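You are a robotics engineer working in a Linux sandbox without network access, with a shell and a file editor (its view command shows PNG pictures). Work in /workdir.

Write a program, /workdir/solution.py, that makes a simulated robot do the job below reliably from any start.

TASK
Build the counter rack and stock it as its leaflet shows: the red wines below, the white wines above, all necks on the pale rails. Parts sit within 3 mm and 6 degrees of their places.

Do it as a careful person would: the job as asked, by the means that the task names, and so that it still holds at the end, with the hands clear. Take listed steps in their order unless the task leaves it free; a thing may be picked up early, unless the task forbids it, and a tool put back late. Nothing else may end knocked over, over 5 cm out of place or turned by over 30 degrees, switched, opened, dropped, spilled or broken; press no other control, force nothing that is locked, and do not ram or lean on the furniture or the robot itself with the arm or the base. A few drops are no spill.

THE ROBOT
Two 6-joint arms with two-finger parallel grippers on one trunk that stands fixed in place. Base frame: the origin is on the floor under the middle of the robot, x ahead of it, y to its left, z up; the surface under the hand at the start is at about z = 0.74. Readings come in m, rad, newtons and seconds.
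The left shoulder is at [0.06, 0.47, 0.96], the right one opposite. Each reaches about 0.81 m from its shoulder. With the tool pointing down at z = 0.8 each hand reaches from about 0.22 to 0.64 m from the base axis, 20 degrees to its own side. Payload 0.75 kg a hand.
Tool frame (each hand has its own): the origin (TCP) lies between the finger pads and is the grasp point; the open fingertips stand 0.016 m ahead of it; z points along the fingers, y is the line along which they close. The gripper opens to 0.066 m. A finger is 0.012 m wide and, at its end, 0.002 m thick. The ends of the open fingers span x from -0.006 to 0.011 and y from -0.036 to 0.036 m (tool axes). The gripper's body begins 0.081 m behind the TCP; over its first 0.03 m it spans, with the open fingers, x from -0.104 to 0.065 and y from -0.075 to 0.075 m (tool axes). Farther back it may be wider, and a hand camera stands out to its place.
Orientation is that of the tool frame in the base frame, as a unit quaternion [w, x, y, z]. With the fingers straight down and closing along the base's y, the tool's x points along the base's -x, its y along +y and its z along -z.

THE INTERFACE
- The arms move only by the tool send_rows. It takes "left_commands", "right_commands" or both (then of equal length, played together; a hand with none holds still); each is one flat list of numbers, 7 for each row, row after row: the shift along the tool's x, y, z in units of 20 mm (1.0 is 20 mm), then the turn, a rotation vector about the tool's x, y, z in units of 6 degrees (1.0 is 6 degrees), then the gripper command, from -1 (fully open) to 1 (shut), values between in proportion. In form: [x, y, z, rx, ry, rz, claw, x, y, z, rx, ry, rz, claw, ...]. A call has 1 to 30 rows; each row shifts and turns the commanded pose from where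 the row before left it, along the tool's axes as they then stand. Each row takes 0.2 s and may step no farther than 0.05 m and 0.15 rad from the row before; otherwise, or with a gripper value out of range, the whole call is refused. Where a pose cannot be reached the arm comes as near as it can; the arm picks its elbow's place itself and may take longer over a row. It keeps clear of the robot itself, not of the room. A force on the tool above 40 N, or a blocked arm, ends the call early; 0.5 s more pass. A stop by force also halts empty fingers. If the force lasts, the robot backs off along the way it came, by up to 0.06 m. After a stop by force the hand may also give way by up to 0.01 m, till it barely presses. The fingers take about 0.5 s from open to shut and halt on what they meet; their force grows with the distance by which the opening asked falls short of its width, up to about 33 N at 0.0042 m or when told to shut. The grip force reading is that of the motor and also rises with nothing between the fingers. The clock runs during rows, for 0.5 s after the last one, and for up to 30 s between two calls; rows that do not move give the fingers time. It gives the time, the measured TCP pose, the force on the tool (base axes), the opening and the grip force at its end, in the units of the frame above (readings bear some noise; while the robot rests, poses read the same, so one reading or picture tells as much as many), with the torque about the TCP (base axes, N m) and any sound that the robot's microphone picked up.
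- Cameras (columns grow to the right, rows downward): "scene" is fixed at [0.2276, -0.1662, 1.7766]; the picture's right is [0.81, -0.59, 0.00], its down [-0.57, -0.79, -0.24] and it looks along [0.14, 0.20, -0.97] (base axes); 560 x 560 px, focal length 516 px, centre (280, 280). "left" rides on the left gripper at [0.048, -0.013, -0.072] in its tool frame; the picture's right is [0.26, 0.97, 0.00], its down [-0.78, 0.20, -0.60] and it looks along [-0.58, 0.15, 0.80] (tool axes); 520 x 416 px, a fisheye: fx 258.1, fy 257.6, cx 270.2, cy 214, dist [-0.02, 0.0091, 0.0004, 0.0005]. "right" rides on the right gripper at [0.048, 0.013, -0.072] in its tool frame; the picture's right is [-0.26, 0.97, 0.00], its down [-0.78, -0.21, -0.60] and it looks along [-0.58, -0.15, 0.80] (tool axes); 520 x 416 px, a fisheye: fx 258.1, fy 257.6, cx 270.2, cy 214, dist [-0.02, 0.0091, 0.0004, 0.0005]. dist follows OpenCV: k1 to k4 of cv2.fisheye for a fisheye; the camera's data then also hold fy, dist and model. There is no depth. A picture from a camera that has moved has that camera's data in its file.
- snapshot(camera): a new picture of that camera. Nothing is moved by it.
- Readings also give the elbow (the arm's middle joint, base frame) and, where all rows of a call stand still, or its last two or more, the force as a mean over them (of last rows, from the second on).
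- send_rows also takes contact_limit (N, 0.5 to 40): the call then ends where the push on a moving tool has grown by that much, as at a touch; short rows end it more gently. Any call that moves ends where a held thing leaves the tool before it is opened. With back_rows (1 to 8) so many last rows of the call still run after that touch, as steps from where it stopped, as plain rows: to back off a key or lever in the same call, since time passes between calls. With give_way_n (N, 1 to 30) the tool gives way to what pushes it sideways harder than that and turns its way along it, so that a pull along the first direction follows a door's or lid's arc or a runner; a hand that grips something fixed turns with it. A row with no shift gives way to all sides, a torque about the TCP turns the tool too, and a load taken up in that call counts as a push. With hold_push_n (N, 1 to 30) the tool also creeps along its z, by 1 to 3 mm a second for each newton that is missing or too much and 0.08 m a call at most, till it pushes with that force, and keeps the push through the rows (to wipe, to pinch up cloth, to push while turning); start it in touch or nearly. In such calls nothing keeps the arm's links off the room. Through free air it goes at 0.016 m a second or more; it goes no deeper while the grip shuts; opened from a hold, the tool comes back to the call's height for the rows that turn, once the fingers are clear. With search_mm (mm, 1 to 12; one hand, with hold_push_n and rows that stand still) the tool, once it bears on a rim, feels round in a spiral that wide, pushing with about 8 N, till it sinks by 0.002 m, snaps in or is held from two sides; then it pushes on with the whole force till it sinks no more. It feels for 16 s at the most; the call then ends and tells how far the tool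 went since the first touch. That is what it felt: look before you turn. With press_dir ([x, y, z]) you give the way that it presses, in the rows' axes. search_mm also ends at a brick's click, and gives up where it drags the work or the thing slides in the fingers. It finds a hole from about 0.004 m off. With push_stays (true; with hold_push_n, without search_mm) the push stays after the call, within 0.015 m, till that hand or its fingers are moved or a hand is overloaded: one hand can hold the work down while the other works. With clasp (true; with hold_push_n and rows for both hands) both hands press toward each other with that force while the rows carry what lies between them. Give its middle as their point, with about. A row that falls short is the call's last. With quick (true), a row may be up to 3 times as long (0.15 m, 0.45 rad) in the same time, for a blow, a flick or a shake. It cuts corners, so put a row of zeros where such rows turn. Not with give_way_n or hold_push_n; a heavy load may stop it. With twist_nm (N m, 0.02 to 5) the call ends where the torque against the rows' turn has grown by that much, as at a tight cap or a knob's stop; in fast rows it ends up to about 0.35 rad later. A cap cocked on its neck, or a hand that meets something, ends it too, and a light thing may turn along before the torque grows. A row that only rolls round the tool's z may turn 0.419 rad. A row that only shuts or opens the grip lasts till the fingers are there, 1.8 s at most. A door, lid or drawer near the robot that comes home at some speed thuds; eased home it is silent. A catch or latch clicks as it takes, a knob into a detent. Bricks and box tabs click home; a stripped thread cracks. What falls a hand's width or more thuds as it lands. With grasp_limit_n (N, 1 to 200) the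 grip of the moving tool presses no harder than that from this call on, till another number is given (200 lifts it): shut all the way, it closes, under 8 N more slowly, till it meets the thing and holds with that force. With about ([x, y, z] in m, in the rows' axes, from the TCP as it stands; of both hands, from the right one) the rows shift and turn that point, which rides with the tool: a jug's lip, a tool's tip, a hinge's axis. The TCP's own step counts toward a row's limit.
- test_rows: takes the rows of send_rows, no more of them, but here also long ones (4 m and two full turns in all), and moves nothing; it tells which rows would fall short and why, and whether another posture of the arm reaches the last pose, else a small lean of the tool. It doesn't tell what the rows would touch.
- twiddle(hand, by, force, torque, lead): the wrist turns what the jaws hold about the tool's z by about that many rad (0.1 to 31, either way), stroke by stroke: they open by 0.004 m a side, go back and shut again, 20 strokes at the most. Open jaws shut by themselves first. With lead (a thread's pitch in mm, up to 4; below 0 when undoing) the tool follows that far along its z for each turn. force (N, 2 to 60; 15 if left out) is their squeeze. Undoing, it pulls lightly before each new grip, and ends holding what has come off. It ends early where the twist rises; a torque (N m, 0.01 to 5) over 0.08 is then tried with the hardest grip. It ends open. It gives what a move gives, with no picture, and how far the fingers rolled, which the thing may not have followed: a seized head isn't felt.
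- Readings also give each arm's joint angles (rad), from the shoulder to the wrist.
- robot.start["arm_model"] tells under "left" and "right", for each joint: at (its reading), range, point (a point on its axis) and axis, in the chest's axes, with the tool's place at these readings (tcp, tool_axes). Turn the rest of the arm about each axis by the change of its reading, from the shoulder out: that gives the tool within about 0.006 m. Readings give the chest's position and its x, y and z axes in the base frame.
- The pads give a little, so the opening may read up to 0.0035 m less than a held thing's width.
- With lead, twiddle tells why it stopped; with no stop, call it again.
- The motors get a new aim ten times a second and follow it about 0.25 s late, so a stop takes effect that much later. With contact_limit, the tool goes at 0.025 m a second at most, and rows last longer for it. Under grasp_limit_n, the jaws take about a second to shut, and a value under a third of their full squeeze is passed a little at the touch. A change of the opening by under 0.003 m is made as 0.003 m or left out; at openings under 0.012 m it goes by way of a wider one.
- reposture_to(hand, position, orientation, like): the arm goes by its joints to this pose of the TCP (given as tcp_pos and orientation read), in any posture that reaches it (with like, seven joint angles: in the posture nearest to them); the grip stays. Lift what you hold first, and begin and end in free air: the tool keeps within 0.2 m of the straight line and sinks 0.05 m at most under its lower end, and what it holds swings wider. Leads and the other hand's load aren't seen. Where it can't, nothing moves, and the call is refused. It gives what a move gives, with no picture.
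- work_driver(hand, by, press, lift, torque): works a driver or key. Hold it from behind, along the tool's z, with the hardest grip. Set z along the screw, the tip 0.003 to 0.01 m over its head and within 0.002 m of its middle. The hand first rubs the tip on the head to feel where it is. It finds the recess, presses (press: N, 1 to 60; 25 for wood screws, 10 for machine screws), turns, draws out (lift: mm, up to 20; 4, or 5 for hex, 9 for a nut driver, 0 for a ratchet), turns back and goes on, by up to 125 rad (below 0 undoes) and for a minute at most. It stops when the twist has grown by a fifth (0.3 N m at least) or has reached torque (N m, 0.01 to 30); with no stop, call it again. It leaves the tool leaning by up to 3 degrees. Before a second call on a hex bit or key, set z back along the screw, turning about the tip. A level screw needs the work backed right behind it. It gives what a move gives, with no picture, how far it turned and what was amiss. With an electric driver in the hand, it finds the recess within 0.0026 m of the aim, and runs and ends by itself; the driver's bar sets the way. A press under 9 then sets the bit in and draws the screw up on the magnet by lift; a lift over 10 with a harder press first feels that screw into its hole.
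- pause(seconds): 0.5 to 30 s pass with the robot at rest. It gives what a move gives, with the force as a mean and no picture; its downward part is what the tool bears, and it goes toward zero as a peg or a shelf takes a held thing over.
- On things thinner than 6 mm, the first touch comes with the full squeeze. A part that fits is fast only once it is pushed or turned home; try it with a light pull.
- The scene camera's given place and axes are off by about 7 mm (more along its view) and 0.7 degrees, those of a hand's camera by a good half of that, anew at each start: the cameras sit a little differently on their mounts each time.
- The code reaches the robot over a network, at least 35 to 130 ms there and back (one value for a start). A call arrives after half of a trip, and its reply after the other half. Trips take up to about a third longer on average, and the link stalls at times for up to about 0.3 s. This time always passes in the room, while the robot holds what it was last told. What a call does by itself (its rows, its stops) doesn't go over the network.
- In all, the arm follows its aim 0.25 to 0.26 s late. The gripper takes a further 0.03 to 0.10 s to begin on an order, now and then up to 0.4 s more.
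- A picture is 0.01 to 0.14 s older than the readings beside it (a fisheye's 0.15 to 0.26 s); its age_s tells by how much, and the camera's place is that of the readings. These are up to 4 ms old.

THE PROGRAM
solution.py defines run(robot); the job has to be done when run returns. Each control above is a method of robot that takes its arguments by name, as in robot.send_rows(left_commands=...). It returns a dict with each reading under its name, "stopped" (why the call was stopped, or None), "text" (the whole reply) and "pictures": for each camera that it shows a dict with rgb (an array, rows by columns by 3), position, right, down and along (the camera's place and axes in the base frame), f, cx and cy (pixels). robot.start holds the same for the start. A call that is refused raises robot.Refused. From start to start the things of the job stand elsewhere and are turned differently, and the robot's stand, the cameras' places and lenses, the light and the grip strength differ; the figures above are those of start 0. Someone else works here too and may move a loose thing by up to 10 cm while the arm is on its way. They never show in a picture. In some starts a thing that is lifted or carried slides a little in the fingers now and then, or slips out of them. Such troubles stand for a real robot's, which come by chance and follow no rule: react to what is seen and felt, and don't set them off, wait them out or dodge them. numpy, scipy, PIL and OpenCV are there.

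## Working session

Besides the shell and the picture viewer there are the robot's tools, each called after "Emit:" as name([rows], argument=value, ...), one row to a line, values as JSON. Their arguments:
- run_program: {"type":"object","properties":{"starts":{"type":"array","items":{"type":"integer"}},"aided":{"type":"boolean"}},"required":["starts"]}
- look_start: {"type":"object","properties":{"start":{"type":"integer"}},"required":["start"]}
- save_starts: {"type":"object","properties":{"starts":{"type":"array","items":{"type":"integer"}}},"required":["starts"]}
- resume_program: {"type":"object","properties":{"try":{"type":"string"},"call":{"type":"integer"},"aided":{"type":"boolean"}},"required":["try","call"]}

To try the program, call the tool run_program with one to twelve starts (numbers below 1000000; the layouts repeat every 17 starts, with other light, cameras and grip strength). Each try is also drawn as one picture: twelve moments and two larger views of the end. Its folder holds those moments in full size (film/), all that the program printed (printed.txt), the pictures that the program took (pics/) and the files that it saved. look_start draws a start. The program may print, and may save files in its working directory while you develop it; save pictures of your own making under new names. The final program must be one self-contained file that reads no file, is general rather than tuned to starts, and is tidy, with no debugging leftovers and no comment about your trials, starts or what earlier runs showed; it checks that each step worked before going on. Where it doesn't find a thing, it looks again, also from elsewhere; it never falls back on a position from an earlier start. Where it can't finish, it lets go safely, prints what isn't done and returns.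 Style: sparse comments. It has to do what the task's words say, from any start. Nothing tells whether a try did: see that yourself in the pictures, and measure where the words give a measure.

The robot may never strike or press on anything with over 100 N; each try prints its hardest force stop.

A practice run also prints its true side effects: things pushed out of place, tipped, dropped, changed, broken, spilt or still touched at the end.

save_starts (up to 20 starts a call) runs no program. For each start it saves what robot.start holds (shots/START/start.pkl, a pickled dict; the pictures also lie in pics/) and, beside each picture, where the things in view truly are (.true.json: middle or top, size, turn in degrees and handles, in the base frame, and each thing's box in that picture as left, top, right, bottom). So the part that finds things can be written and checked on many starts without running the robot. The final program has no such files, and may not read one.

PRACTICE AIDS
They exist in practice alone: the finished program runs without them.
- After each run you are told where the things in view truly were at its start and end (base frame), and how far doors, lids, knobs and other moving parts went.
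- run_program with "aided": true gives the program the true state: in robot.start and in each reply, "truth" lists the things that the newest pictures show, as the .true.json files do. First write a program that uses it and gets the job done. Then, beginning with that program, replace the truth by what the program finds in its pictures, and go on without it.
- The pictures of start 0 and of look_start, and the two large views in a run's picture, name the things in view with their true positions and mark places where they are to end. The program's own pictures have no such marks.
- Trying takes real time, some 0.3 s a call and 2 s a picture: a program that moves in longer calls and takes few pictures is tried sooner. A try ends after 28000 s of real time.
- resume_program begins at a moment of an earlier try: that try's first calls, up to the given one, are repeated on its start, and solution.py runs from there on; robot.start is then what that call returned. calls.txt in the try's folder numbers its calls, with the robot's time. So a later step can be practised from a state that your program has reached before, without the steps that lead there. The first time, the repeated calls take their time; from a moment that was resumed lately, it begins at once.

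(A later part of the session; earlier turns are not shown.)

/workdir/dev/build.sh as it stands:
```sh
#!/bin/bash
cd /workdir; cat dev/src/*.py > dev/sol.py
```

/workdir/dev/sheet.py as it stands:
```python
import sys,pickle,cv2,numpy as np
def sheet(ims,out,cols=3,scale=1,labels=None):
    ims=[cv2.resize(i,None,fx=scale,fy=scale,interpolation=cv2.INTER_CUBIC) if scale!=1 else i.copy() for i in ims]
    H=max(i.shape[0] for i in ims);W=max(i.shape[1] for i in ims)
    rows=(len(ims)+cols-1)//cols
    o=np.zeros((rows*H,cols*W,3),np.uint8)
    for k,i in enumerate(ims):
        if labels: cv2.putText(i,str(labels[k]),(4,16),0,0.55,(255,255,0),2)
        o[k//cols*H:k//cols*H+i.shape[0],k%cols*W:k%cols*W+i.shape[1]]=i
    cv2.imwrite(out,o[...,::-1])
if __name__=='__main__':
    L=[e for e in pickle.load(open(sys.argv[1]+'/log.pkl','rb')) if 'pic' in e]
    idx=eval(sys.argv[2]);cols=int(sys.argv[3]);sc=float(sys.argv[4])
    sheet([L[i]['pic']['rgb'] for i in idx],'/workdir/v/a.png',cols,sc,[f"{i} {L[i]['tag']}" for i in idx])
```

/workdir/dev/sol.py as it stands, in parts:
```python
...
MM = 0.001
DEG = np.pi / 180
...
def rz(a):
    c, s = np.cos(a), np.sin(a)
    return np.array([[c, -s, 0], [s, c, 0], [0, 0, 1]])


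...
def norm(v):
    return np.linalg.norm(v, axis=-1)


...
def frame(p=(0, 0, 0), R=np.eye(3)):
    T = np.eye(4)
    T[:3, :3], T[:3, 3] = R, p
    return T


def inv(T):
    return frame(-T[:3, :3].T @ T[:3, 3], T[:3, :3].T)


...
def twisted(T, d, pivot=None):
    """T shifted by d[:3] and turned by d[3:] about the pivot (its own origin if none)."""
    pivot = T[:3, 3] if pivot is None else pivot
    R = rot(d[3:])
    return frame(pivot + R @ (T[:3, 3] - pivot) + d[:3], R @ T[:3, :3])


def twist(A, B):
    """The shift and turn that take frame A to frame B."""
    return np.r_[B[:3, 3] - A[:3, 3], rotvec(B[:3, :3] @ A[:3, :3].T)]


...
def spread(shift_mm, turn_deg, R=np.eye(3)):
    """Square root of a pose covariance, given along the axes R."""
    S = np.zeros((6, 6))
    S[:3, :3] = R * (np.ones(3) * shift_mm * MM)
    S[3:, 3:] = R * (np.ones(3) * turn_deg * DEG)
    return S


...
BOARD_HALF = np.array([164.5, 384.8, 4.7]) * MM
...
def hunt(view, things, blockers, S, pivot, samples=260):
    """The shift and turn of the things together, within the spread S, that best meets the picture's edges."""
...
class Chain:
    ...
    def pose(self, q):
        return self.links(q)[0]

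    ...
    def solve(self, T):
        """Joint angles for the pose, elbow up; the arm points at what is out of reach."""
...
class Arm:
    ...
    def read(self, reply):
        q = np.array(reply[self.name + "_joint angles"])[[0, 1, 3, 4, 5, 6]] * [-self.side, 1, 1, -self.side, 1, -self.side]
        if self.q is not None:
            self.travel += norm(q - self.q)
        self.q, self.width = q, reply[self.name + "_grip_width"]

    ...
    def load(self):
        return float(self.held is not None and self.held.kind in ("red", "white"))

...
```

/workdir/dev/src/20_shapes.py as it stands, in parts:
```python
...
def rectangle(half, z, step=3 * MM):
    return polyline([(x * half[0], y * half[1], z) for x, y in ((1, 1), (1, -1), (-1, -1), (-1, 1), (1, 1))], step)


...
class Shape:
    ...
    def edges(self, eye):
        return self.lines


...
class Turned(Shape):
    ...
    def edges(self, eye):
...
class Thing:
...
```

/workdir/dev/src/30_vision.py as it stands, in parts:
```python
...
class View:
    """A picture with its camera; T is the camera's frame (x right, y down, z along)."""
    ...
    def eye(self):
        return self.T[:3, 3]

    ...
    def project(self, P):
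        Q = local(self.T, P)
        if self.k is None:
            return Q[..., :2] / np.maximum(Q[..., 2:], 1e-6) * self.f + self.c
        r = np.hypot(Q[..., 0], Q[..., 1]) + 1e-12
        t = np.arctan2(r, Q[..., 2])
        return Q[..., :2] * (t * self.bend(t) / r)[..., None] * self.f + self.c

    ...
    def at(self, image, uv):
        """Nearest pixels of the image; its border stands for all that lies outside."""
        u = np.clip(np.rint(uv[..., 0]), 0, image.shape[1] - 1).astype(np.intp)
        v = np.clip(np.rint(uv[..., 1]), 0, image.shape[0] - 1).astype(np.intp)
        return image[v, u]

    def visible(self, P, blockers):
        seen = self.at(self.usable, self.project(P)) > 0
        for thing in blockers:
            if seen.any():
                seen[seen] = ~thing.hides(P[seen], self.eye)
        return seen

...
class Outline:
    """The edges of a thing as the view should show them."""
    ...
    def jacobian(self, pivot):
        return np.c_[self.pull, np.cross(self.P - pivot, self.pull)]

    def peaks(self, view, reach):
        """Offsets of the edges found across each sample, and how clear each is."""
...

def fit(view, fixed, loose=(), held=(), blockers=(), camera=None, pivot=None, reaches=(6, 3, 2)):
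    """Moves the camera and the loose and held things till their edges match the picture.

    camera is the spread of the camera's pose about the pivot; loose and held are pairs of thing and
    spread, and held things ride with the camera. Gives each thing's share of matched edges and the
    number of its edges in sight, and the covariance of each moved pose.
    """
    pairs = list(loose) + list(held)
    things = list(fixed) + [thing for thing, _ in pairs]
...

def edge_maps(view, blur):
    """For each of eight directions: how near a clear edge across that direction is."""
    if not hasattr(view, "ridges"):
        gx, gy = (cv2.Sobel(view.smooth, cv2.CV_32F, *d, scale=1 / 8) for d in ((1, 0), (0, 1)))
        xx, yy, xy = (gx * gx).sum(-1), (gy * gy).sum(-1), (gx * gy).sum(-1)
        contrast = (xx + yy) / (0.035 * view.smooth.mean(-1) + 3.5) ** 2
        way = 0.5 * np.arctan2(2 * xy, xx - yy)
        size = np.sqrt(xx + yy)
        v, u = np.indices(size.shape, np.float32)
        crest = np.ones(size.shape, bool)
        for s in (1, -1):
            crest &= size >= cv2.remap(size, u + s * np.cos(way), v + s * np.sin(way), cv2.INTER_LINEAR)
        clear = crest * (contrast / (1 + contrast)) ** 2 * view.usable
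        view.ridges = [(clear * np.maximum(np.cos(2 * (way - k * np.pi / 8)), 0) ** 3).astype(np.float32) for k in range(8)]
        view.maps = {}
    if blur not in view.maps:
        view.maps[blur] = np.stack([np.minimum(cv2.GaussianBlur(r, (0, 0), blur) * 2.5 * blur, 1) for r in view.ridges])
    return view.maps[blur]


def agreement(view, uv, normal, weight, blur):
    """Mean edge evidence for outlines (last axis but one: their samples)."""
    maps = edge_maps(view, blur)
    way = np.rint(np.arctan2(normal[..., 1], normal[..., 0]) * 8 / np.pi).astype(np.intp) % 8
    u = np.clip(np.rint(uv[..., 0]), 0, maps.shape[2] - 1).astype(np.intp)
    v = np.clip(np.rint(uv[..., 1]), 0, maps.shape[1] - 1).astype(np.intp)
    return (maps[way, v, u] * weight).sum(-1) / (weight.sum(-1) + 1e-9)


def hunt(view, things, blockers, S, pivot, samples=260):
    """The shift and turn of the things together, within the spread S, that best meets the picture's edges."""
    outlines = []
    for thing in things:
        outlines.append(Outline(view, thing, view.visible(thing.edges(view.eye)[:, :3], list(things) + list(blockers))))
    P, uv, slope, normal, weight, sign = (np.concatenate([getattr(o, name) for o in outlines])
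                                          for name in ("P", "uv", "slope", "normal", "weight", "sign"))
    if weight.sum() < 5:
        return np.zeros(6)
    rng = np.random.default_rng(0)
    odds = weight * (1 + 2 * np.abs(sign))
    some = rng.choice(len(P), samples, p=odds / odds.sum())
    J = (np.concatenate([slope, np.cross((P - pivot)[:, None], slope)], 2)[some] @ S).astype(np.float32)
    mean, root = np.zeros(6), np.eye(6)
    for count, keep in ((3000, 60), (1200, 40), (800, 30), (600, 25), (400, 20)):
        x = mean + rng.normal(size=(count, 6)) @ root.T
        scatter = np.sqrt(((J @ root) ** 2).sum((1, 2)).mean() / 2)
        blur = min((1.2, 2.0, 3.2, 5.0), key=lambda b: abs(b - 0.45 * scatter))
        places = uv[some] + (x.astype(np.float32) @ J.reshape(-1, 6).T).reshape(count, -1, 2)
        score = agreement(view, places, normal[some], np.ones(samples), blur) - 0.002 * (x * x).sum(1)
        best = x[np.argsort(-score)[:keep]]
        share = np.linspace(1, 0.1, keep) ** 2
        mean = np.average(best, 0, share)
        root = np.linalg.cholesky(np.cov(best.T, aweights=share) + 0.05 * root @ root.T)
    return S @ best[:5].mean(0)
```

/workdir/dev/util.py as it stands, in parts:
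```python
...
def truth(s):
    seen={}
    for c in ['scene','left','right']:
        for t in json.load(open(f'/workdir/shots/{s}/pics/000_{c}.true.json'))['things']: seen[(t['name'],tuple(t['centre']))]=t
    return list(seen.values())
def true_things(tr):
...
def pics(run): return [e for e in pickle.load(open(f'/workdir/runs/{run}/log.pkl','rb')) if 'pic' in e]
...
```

View /workdir/v/a.png

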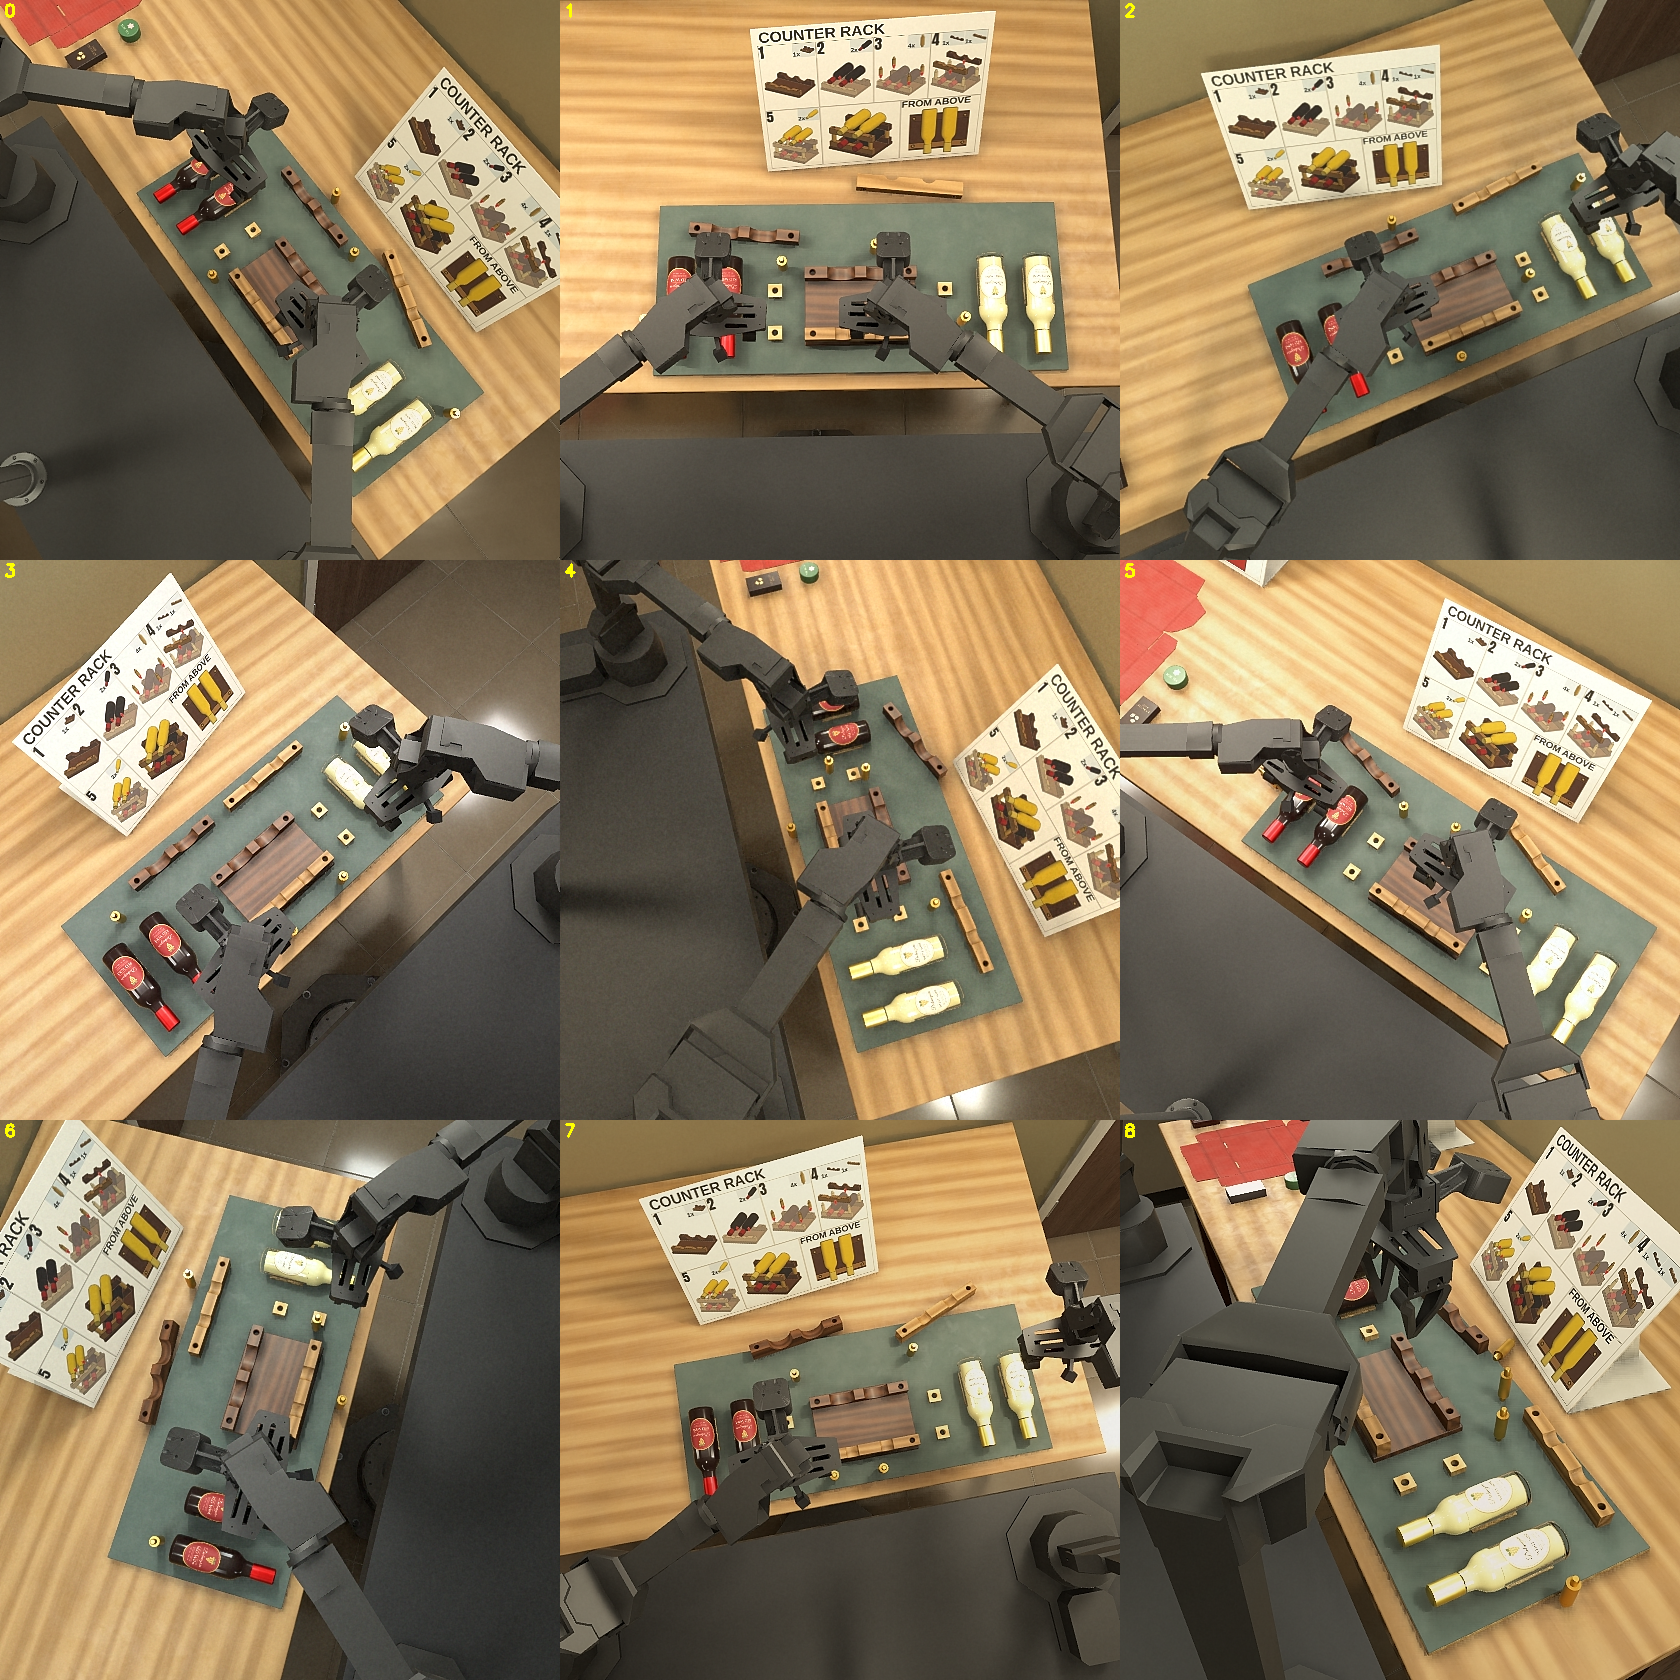

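View /workdir/v/b.png

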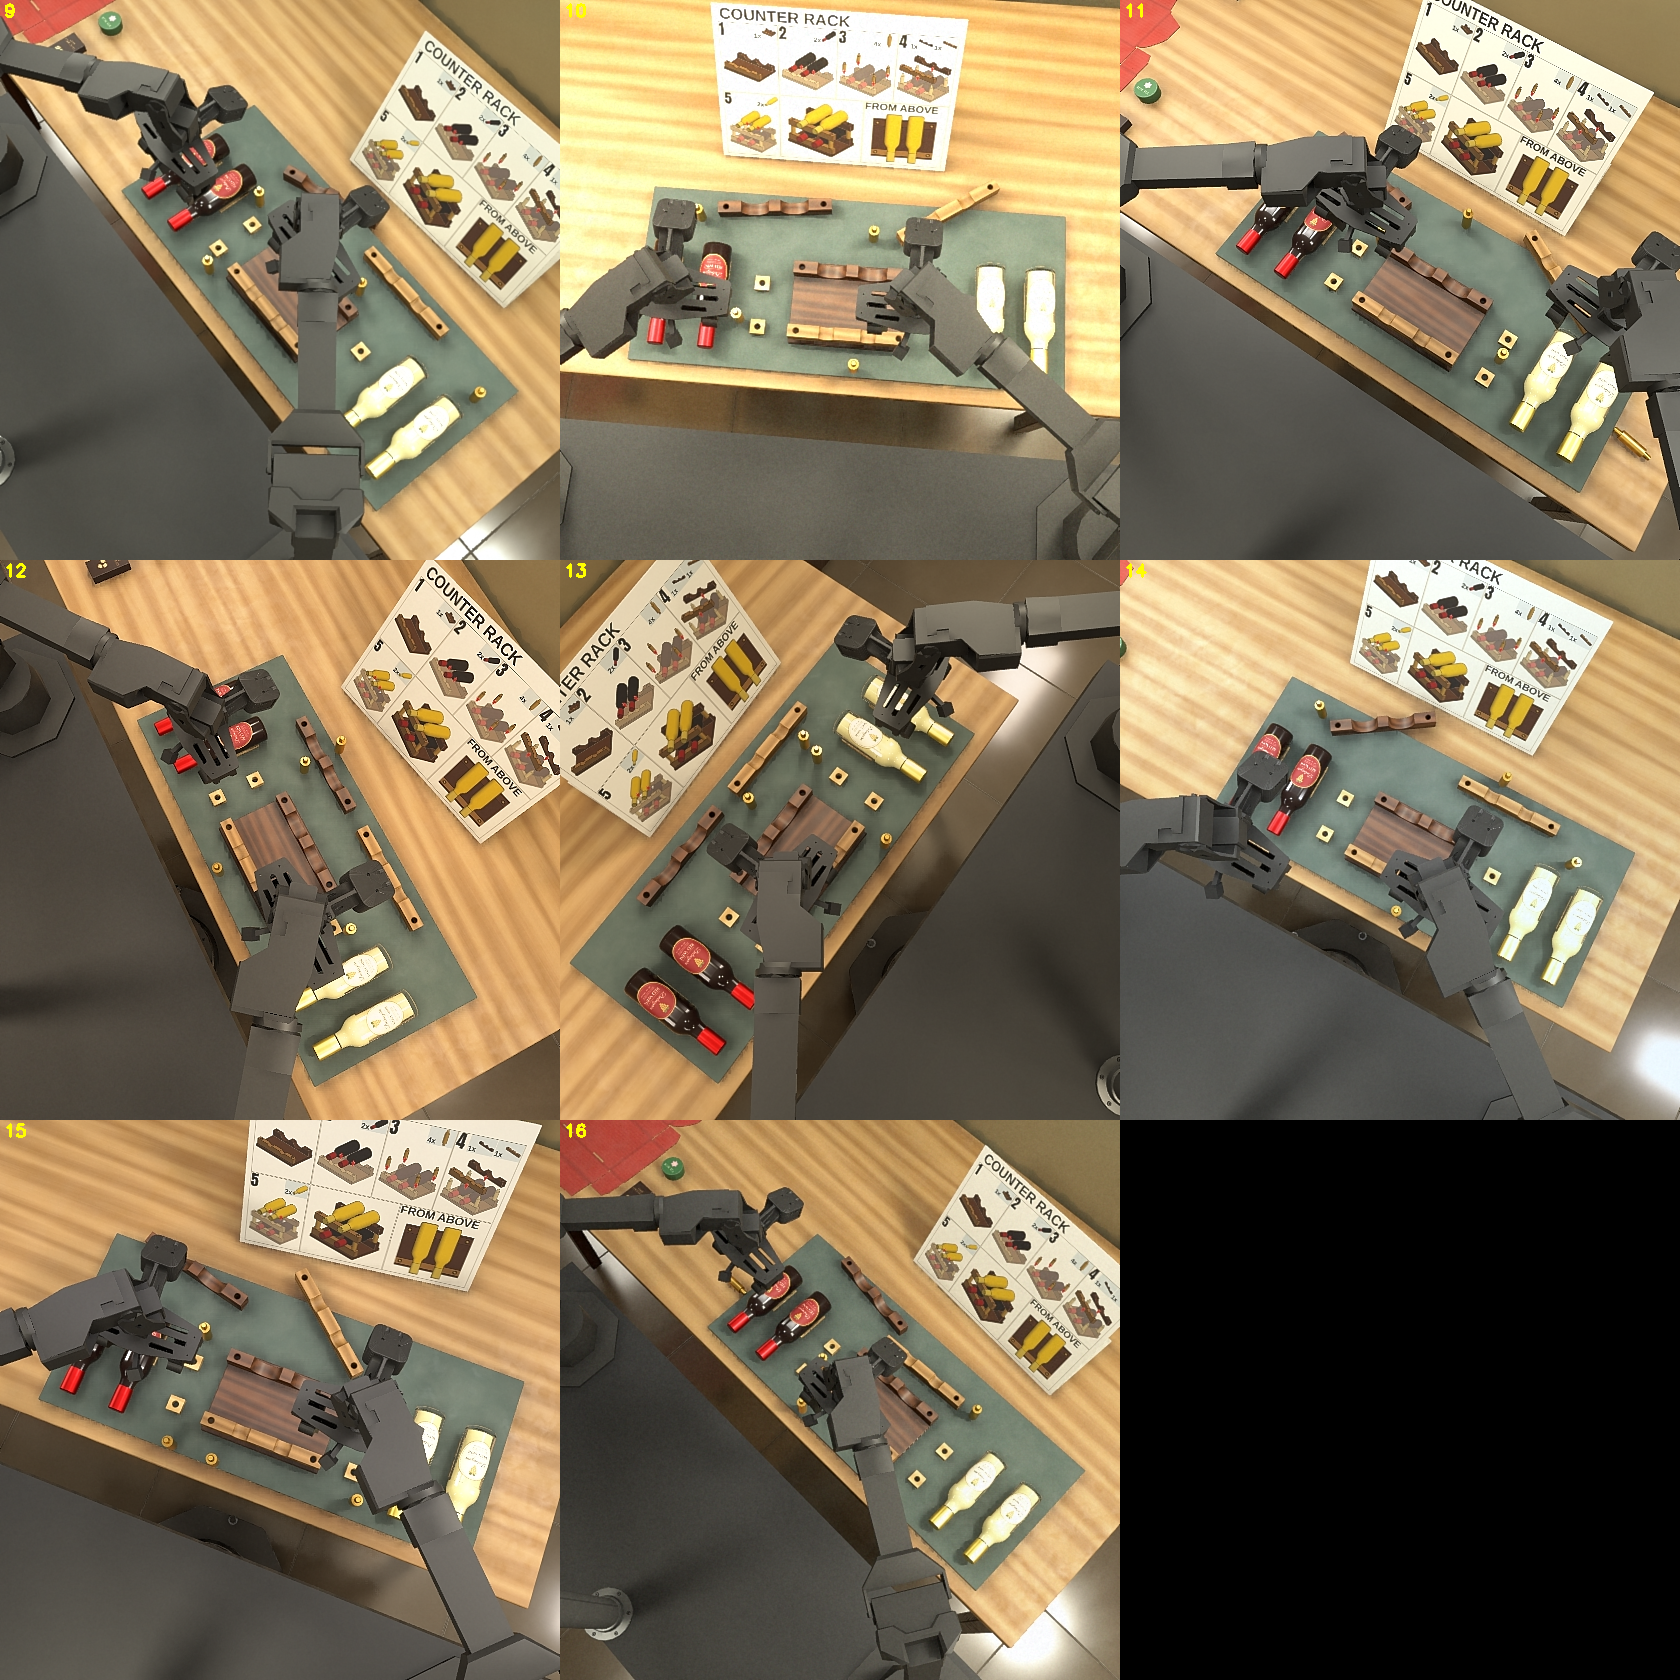

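```bash
cd /workdir && cat > dev/t10.py <<'E'
from util import *
for s in range(17):
    for t in truth(s):
        if 'leaflet' in t['name']: print(s,{k:v for k,v in t.items() if k!='name'})
L=pics('004_start12');print(len(L),[e['tag'] for e in L])
L=pics('004_start0');print(len(L),[(e['tag'],e['h']) for e in L])
L=pics('005_start5');print(len(L),[(e['tag'],e['h']) for e in L])
E
python dev/t10.py; cat runs/005_start5/calls.txt | head -20; cat runs/005_start5/printed.txt | head
```

```text
2 {'centre': [0.77, -0.05, 0.873], 'size': [0.42, 0.193, 0.265], 'yaw': -105.0, 'tilt': 0, 'foot_top_z': [0.74, 1.005], 'box': [341, 236, 468, 399]}
8 {'centre': [0.738, 0.058, 0.873], 'size': [0.42, 0.193, 0.265], 'yaw': -98.0, 'tilt': 0, 'foot_top_z': [0.74, 1.005], 'box': [305, 215, 472, 366]}
11 {'centre': [0.739, 0.059, 0.873], 'size': [0.42, 0.193, 0.265], 'yaw': -91.0, 'tilt': 0, 'foot_top_z': [0.74, 1.005], 'box': [351, 138, 531, 391]}
13 {'centre': [0.766, -0.071, 0.873], 'size': [0.42, 0.193, 0.265], 'yaw': -87.0, 'tilt': 0, 'foot_top_z': [0.74, 1.005], 'box': [274, 228, 497, 425]}
153 ['', 'sweep', 'sweep', 'sweep', 'sweep', 'sweep', 'sweep', 'sweep', 'sweep', 'sweep', 'sweep', 'sweep', 'sweep', 'sweep', 'sweep', 'sweep', 'sweep', 'sweep', 'sweep', 'sweep', 'sweep', 'sweep', 'sweep', 'sweep', 'sweep', 'sweep', 'sweep', 'sweep', 'sweep', 'sweep', 'sweep', 'sweep', 'sweep', 'sweep', 'sweep', 'sweep', 'sweep', 'sweep', 'sweep', 'sweep', 'sweep', 'sweep', 'sweep', 'sweep', 'sweep', 'sweep', 'sweep', 'sweep', 'sweep', 'sweep', 'sweep', 'sweep', 'rand', 'rand', 'rand', 'rand', 'rand', 'rand', 'rand', 'rand', 'rand', 'rand', 'rand', 'rand', 'rand', 'rand', 'rand', 'rand', 'rand', 'rand', 'rand', 'rand', 'rand', 'rand', 'rand', 'rand', 'rand', 'sweep', 'sweep', 'sweep', 'sweep', 'sweep',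 'sweep', 'sweep', 'sweep', 'sweep', 'sweep', 'sweep', 'sweep', 'sweep', 'sweep', 'sweep', 'sweep', 'sweep', 'sweep', 'sweep', 'sweep', 'sweep', 'sweep', 'sweep', 'sweep', 'sweep', 'sweep', 'sweep', 'sweep', 'sweep', 'sweep', 'sweep', 'sweep', 'sweep', 'sweep', 'sweep', 'sweep', 'sweep', 'sweep', 'sweep', 'sweep', 'sweep', 'sweep', 'sweep', 'sweep', 'sweep', 'sweep', 'sweep', 'sweep', 'sweep', 'sweep', 'sweep', 'rand', 'rand', 'rand', 'rand', 'rand', 'rand', 'rand', 'rand', 'rand', 'rand', 'rand', 'rand', 'rand', 'rand', 'rand', 'rand', 'rand', 'rand', 'rand', 'rand', 'rand', 'rand', 'rand', 'rand', 'rand']
153 [('', 'scene'), ('sweep', 'right'), ('sweep', 'right'), ('sweep', 'right'), ('sweep', 'right'), ('sweep', 'right'), ('sweep', 'right'), ('sweep', 'right'), ('sweep', 'right'), ('sweep', 'right'), ('sweep', 'right'), ('sweep', 'right'), ('sweep', 'right'), ('sweep', 'right'), ('sweep', 'right'), ('sweep', 'right'), ('sweep', 'right'), ('sweep', 'right'), ('sweep', 'right'), ('sweep', 'right'), ('sweep', 'right'), ('sweep', 'right'), ('sweep', 'right'), ('sweep', 'right'), ('sweep', 'right'), ('sweep', 'right'), ('sweep', 'right'), ('sweep', 'right'), ('sweep', 'right'), ('sweep', 'right'), ('sweep', 'right'), ('sweep', 'right'), ('sweep', 'right'), ('sweep', 'right'), ('sweep', 'right'), ('sweep', 'right'), ('sweep', 'right'), ('sweep', 'right'), ('sweep', 'right'), ('sweep', 'right'), ('sweep', 'right'), ('sweep', 'right'), ('sweep', 'right'), ('sweep', 'right'), ('sweep', 'right'), ('sweep', 'right'), ('sweep', 'right'), ('sweep', 'right'), ('sweep', 'right'), ('sweep', 'right'), ('sweep', 'right'), ('sweep', 'right'), ('rand', 'right'), ('rand', 'right'), ('rand', 'right'), ('rand', 'right'), ('rand', 'right'), ('rand', 'right'), ('rand', 'right'), ('rand', 'right'),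 ('rand', 'right'), ('rand', 'right'), ('rand', 'right'), ('rand', 'right'), ('rand', 'right'), ('rand', 'right'), ('rand', 'right'), ('rand', 'right'), ('rand', 'right'), ('rand', 'right'), ('rand', 'right'), ('rand', 'right'), ('rand', 'right'), ('rand', 'right'), ('rand', 'right'), ('rand', 'right'), ('rand', 'right'), ('sweep', 'left'), ('sweep', 'left'), ('sweep', 'left'), ('sweep', 'left'), ('sweep', 'left'), ('sweep', 'left'), ('sweep', 'left'), ('sweep', 'left'), ('sweep', 'left'), ('sweep', 'left'), ('sweep', 'left'), ('sweep', 'left'), ('sweep', 'left'), ('sweep', 'left'), ('sweep', 'left'), ('sweep', 'left'), ('sweep', 'left'), ('sweep', 'left'), ('sweep', 'left'), ('sweep', 'left'), ('sweep', 'left'), ('sweep', 'left'), ('sweep', 'left'), ('sweep', 'left'), ('sweep', 'left'), ('sweep', 'left'), ('sweep', 'left'), ('sweep', 'left'), ('sweep', 'left'), ('sweep', 'left'), ('sweep', 'left'), ('sweep', 'left'), ('sweep', 'left'), ('sweep', 'left'), ('sweep', 'left'), ('sweep', 'left'), ('sweep', 'left'), ('sweep', 'left'), ('sweep', 'left'), ('sweep', 'left'), ('sweep', 'left'), ('sweep', 'left'), ('sweep', 'left'), ('sweep', 'left'), ('sweep', 'left'), ('sweep', 'left'), ('sweep', 'left'), ('sweep', 'left'), ('sweep', 'left'), ('sweep', 'left'), ('sweep', 'left'), ('rand', 'left'), ('rand', 'left'), ('rand', 'left'), ('rand', 'left'), ('rand', 'left'), ('rand', 'left'), ('rand', 'left'), ('rand', 'left'), ('rand', 'left'), ('rand', 'left'), ('rand', 'left'), ('rand', 'left'), ('rand', 'left'), ('rand', 'left'), ('rand', 'left'), ('rand', 'left'), ('rand', 'left'), ('rand', 'left'), ('rand', 'left'), ('rand', 'left'), ('rand', 'left'), ('rand', 'left'), ('rand', 'left'), ('rand', 'left'), ('rand', 'left')]
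17 [('grip', 'left'), ('grip', 'left'), ('grip', 'left'), ('grip', 'left'), ('grip', 'left'), ('grip', 'right'), ('grip', 'right'), ('grip', 'right'), ('grip', 'right'), ('grip', 'right'), ('side0', 'left'), ('side45', 'left'), ('side90', 'left'), ('side-45', 'left'), ('side-90', 'left'), ('side-135', 'left'), ('side-180', 'left')]
1 2.8 s send_rows
2 4.7 s send_rows
3 6.3 s send_rows
4 6.4 s snapshot
5 8.2 s send_rows
6 8.2 s snapshot
7 10.1 s send_rows
8 10.1 s snapshot
9 12.4 s send_rows
10 12.4 s snapshot
11 14.2 s send_rows
12 14.3 s snapshot
13 16.1 s send_rows
14 17.7 s send_rows
15 17.8 s snapshot
16 19.6 s send_rows
17 19.7 s snapshot
18 21.5 s send_rows
19 21.6 s snapshot
20 23.4 s send_rows
-1 0.066
-0.55 0.051
0 0.033
0.45 0.0179
1 0.0
-1 0.066
-0.55 0.051
0 0.033
0.45 0.0179
1 0.0
```

```bash
cd /workdir && cat > dev/t10.py <<'E'
from util import *
ims=[]
for s,c in ((1,'left'),(2,'right'),(6,'left'),(7,'right')):
    d=pickle.load(open(f'/workdir/shots/{s}/start.pkl','rb'))
    ims.append((255*(np.asarray(d['pictures'][c]['rgb'])/255)**0.75).astype(np.uint8))
sheet(ims,'/workdir/v/a.png',2,1.6)
E
python dev/t10.py
```

```text
(no output)
```

View /workdir/v/a.png

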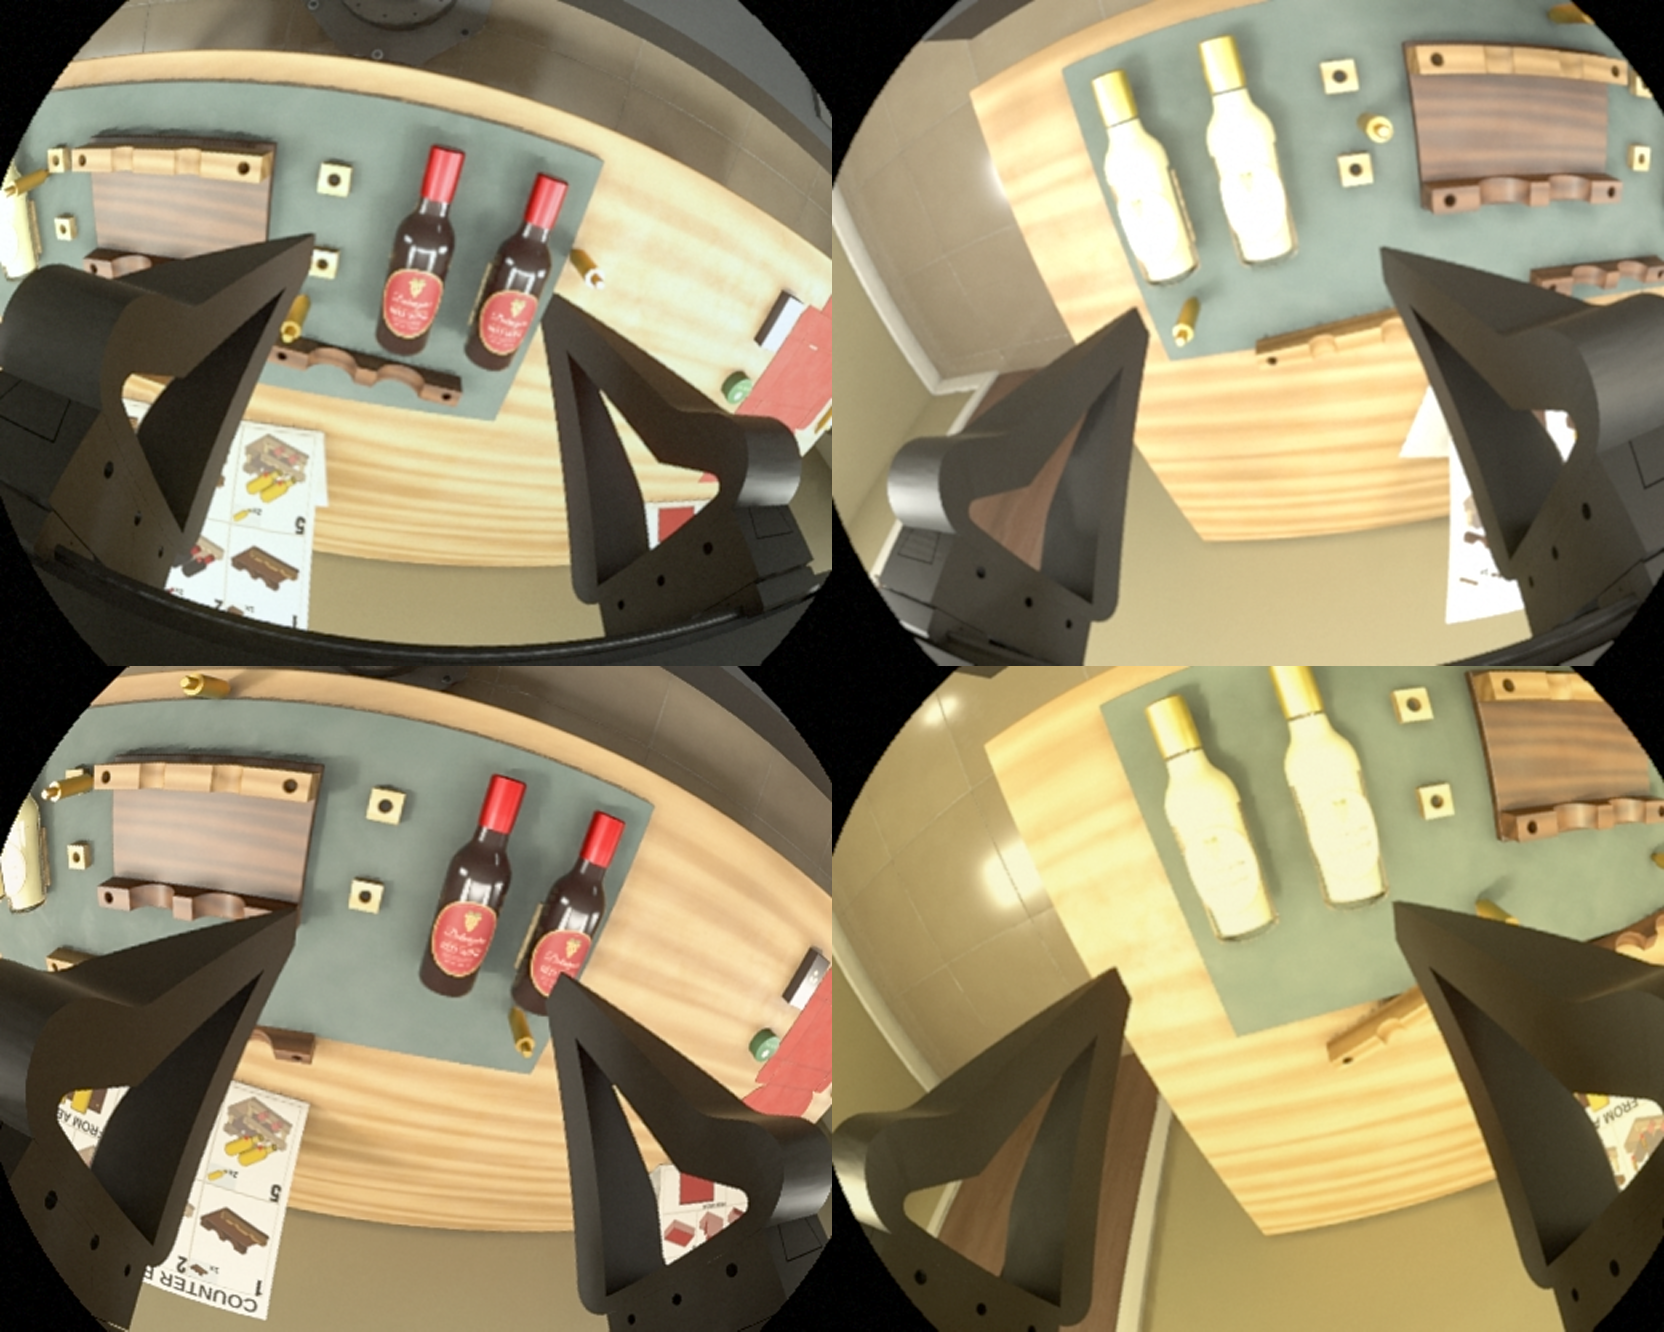

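```bash
cd /workdir && python - <<'E'
import re
p='dev/src/30_vision.py';s=open(p).read()
a=s.index('def fit(');b=s.index('def edge_maps')
new='''def fit(views, fixed, loose=(), held=(), blockers=(), camera=None, pivot=None, reaches=(6, 3, 2)):
    """Moves the first view's camera and the loose and held things till their edges match the pictures.

    camera is the spread of that camera's pose about the pivot; loose and held are pairs of thing and
    spread, and held things ride with the camera. Gives each thing's share of matched edges with the
    number of its edges in sight, and the covariance of each moved pose.
    """
    pairs = list(loose) + list(held)
    things = list(fixed) + [thing for thing, _ in pairs]
    riding = [thing for thing, _ in held]
    spreads = [np.zeros((6, 6)) if camera is None else camera] + [S for _, S in pairs]
    pivot = views[0].eye if pivot is None else pivot
    first = [views[0].T] + [thing.T for thing, _ in pairs]
    x = np.zeros(6 * len(spreads))
    seen = {}
    for reach in reaches:
        blocks = []
        for view in views:
            if reach > 2 or view not in seen:
                points = [thing.edges(view.eye)[:, :3] for thing in things]
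                seen[view] = np.split(view.visible(np.vstack(points), things + list(blockers)),
                                      np.cumsum([len(P) for P in points])[:-1])
            for i, thing in enumerate(things):
                if seen[view][i].any():
                    outline = Outline(view, thing, seen[view][i])
                    J = np.zeros((len(outline.P), len(x)))
                    if view is views[0] and thing not in riding:
                        J[:, :6] = -outline.jacobian(pivot) @ spreads[0]
                    k = i - len(fixed) + 1
                    if k > 0:
                        J[:, 6 * k:6 * k + 6] = outline.jacobian(thing.p) @ spreads[k]
                    blocks.append((J, *outline.peaks(view, reach), outline.weight, np.full(len(J), i)))
        if not blocks:
            return {thing: (0.0, 0.0) for thing in things}, [S @ S.T for S in spreads]
        J, offset, clear, weight, owner = (np.concatenate(part) for part in zip(*blocks))
        step = np.zeros(len(x))
        for width in np.geomspace(max(0.6 * reach, 0.7), max(0.22 * reach, 0.55), 6):
            odds = clear * np.exp(-0.5 * ((offset - (J @ step)[:, None]) / width) ** 2)
            total = odds.sum(1)
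            aim = (odds * offset).sum(1) / (total + 1e-12)
            W = weight * total / (total + 0.12) * np.minimum(clear.max(1) + 0.1, 1) / max(1.2, width) ** 2
            H = (J * W[:, None]).T @ J + np.eye(len(x))
            step = np.linalg.solve(H, (J * W[:, None]).T @ aim - x)
        x += step
        moves = [S @ x[6 * k:6 * k + 6] for k, S in enumerate(spreads)]
        views[0].T = twisted(first[0], moves[0], pivot)
        for (thing, _), T, move in zip(pairs, first[1:], moves[1:]):
            thing.T = twisted(T, move)
            if thing in riding:
                thing.T = twisted(thing.T, moves[0], pivot)
    match = (clear * np.exp(-0.5 * (offset - (J @ step)[:, None]) ** 2)).max(1) * weight
    counts = np.bincount(owner, weight, len(things))
    shares = np.bincount(owner, match, len(things)) / (counts + 1)
    C = np.linalg.inv(H)
    return (dict(zip(things, zip(shares, counts))),
            [S @ C[6 * k:6 * k + 6, 6 * k:6 * k + 6] @ S.T for k, S in enumerate(spreads)])


'''
s=s[:a]+new+s[b:]
a=s.index('def agreement');b=s.index('def hunt')
s=s[:a]+'''def evidence(view, uv, normal, blur):
    maps = edge_maps(view, blur)
    way = np.rint(np.arctan2(normal[..., 1], normal[..., 0]) * 8 / np.pi).astype(np.intp) % 8
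    u = np.clip(np.rint(uv[..., 0]), 0, maps.shape[2] - 1).astype(np.intp)
    v = np.clip(np.rint(uv[..., 1]), 0, maps.shape[1] - 1).astype(np.intp)
    return maps[way, v, u]


def template_scores(views, rows, poses, blur):
    """Mean edge evidence for an outline in each of many poses. A round outline turns its x to the eye."""
    scores = []
    for chunk in np.array_split(poses, len(poses) * len(rows) // 200000 + 1):
        R, p = chunk[:, :3, :3].astype(np.float32), chunk[:, None, :3, 3].astype(np.float32)
        found, expected = 0, 3
        for view in views:
            P = p + rows[:, :3].astype(np.float32) @ R.transpose(0, 2, 1)
            uv = view.project(P)
            along = view.project(P + rows[:, 3:6].astype(np.float32) @ R.transpose(0, 2, 1)) - uv
            weight = np.minimum(norm(along) / 3, 1) * view.at(view.usable, uv)
            found = found + (weight * evidence(view, uv, along[..., ::-1] * (1, -1), blur)).sum(1)
            expected = expected + weight.sum(1)
        scores.append(found / expected)
    return np.concatenate(scores)


'''+s[b:]
s=s.replace("score = agreement(view, places, normal[some], np.ones(samples), blur) - 0.002 * (x * x).sum(1)","score = evidence(view, places, normal[some], blur).mean(1) - 0.002 * (x * x).sum(1)")
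open(p,'w').write(s)
E
cat > dev/t11.py <<'E'
from util import *
def grid(xs,ys): return np.array(list(itertools.product(xs,ys)))
def poses(P,Rs):
    T=np.tile(np.eye(4),(len(Rs),len(P),1,1));T[:,:,:3,3]=P;T[:,:,:3,:3]=np.array(Rs)[:,None];return T.reshape(-1,4,4)
for s in range(17):
    d=pickle.load(open(f'/workdir/shots/{s}/start.pkl','rb'));v=View(d['pictures']['scene'])
    t0=time.time()
    G=grid(np.arange(.28,.66,.014),np.arange(-.35,.351,.014))
    P=poses(np.c_[G,np.full(len(G),.75)],[rz(a) for a in np.arange(-45,45,3)*DEG])
    rows=rectangle(BOARD_HALF,0,40*MM)
    sc=template_scores([v],rows,P,3.2);T=P[sc.argmax()]
    tb=[t for t in true_things(truth(s)) if t.kind=='board'][0]
    far=norm(P[:,:2,3]-T[:2,3])>0.06
    print(s,'%.2f %.2f'%(sc.max(),sc[far].max()),twist(tb.T,T)[[0,1,5]]*[1000,1000,57],'%.1fs'%(time.time()-t0), v.eye)
E
dev/build.sh; cd dev; python t11.py
```

```text
0 0.56 0.55 [-3. 14.  0.] 0.4s [ 0.2276 -0.1662  1.7766]
1 0.60 0.51 [-11.  30.   0.] 0.3s [ 0.1258 -0.0341  2.1474]
2 0.62 0.52 [-17.  10.   0.] 0.3s [0.2075 0.045  1.8088]
3 0.68 0.53 [-5.  2.  0.] 0.3s [0.2899 0.0446 1.769 ]
4 0.62 0.52 [17. -6.  0.] 0.3s [ 0.3018 -0.3561  1.7517]
5 0.62 0.57 [-3.  2.  0.] 0.3s [ 0.0307 -0.2588  2.0935]
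6 0.56 0.52 [-11.   0.   0.] 0.3s [0.3324 0.2281 1.7392]
7 0.60 0.53 [-17.  -4.   0.] 0.3s [ 0.2317 -0.0808  1.8082]
8 0.50 0.50 [  -3. -252.    0.] 0.3s [ 0.0992 -0.6151  1.4952]
9 0.60 0.51 [11.  8.  0.] 0.3s [ 0.0516 -0.4361  2.0421]
10 0.60 0.57 [ 3. -6.  0.] 0.3s [ 0.0956 -0.0764  2.0905]
11 0.60 0.56 [ 11. -14.   0.] 0.3s [ 0.0912 -0.1512  1.7626]
12 0.53 0.51 [ -31. -112.    0.] 0.3s [ 0.2769 -0.1866  1.7616]
13 0.64 0.60 [-11.   0.   0.] 0.3s [0.2312 0.1214 1.7736]
14 0.51 0.51 [3. 8. 0.] 0.3s [ 0.2648 -0.1096  1.8019]
15 0.57 0.49 [-11.   8.   0.] 0.3s [ 0.241  -0.1204  1.7808]
16 0.72 0.62 [ 3. 22.  0.] 0.3s [ 0.0485 -0.3056  2.0798]
```

```bash
cd /workdir && cat > dev/t11.py <<'E'
from util import *
def grid(xs,ys): return np.array(list(itertools.product(xs,ys)))
def poses(P,Rs):
    T=np.tile(np.eye(4),(len(Rs),len(P),1,1));T[:,:,:3,3]=P;T[:,:,:3,:3]=np.array(Rs)[:,None];return T.reshape(-1,4,4)
for s in range(17):
    d=pickle.load(open(f'/workdir/shots/{s}/start.pkl','rb'));v=View(d['pictures']['scene'])
    t0=time.time()
    G=grid(np.arange(.28,.66,.01),np.arange(-.35,.351,.01))
    P=poses(np.c_[G,np.full(len(G),.75)],[rz(a) for a in np.arange(-45,45,3)*DEG])
    green=np.clip(cv2.GaussianBlur(np.log((v.smooth[...,1]+10)/(v.smooth[...,0]+10)),(0,0),3),-0.15,0.15)
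    sc=0
    for sign in (1,-1):
        Q=rectangle(BOARD_HALF-sign*10*MM,0,60*MM)[:,:3]
        sc=sc+sign*v.at(green,v.project(P[:,None,:3,3]+Q@P[:,:3,:3].transpose(0,2,1))).mean(1)
    T=P[sc.argmax()]
    tb=[t for t in true_things(truth(s)) if t.kind=='board'][0]
    far=norm(P[:,:2,3]-T[:2,3])>0.06
    out=[]
    for turn in (0,np.pi):
        board=Thing('board',T@frame(R=rz(turn)));base=Thing('base',board.T@frame((-0.04,0,0)))
        w=View(d['pictures']['scene'])
        dd=hunt(w,[board,base],[],spread((8,8,15),(0.7,0.7,2)),board.p);w.T=twisted(w.T,-dd,board.p)
        m,_=fit([w],[board,base],camera=spread((8,8,15),(0.7,0.7,2)),pivot=board.p)
        out.append((round(m[board][0],2),round(m[base][0],2)))
    print(s,'%.2f %.2f'%(sc.max(),sc[far].max()),twist(tb.T,T)[[0,1,5]]*[1000,1000,57],'%.1fs'%(time.time()-t0),np.array(out).ravel())
E
cd dev; python t11.py
```

```text
0 0.11 0.09 [ 1. 10.  0.] 0.7s [0.58 0.6  0.54 0.19]
1 0.16 0.11 [-9. 30.  0.] 0.6s [0.69 0.6  0.6  0.12]
2 0.16 0.12 [-19.   0.   0.] 0.5s [0.66 0.65 0.56 0.14]
3 0.15 0.11 [-9.  0.  0.] 0.6s [0.59 0.72 0.52 0.17]
4 0.13 0.09 [11.  0.  0.] 0.7s [0.69 0.43 0.58 0.15]
5 0.14 0.11 [-9.  0.  0.] 0.5s [0.61 0.53 0.59 0.17]
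6 0.17 0.13 [-9.  0.  0.] 0.5s [0.57 0.72 0.51 0.12]
7 0.10 0.08 [-19. -10.   0.] 0.6s [0.62 0.7  0.56 0.1 ]
8 0.09 0.07 [ 1. 10.  0.] 0.5s [0.48 0.59 0.37 0.16]
9 0.16 0.12 [21. 10.  0.] 0.5s [0.58 0.44 0.52 0.16]
10 0.13 0.09 [ 11. -10.   0.] 0.5s [0.62 0.63 0.55 0.19]
11 0.15 0.12 [ 11. -10.   0.] 0.7s [0.64 0.74 0.54 0.12]
12 0.10 0.07 [-9.  0.  0.] 0.5s [0.67 0.64 0.59 0.17]
13 0.12 0.09 [-9.  0.  0.] 0.6s [0.62 0.5  0.54 0.15]
14 0.16 0.11 [ 1. 10.  0.] 0.6s [0.59 0.54 0.49 0.12]
15 0.15 0.11 [-9. 10.  0.] 0.8s [0.58 0.63 0.51 0.16]
16 0.15 0.11 [11. 30.  0.] 0.6s [0.67 0.35 0.59 0.18]
```

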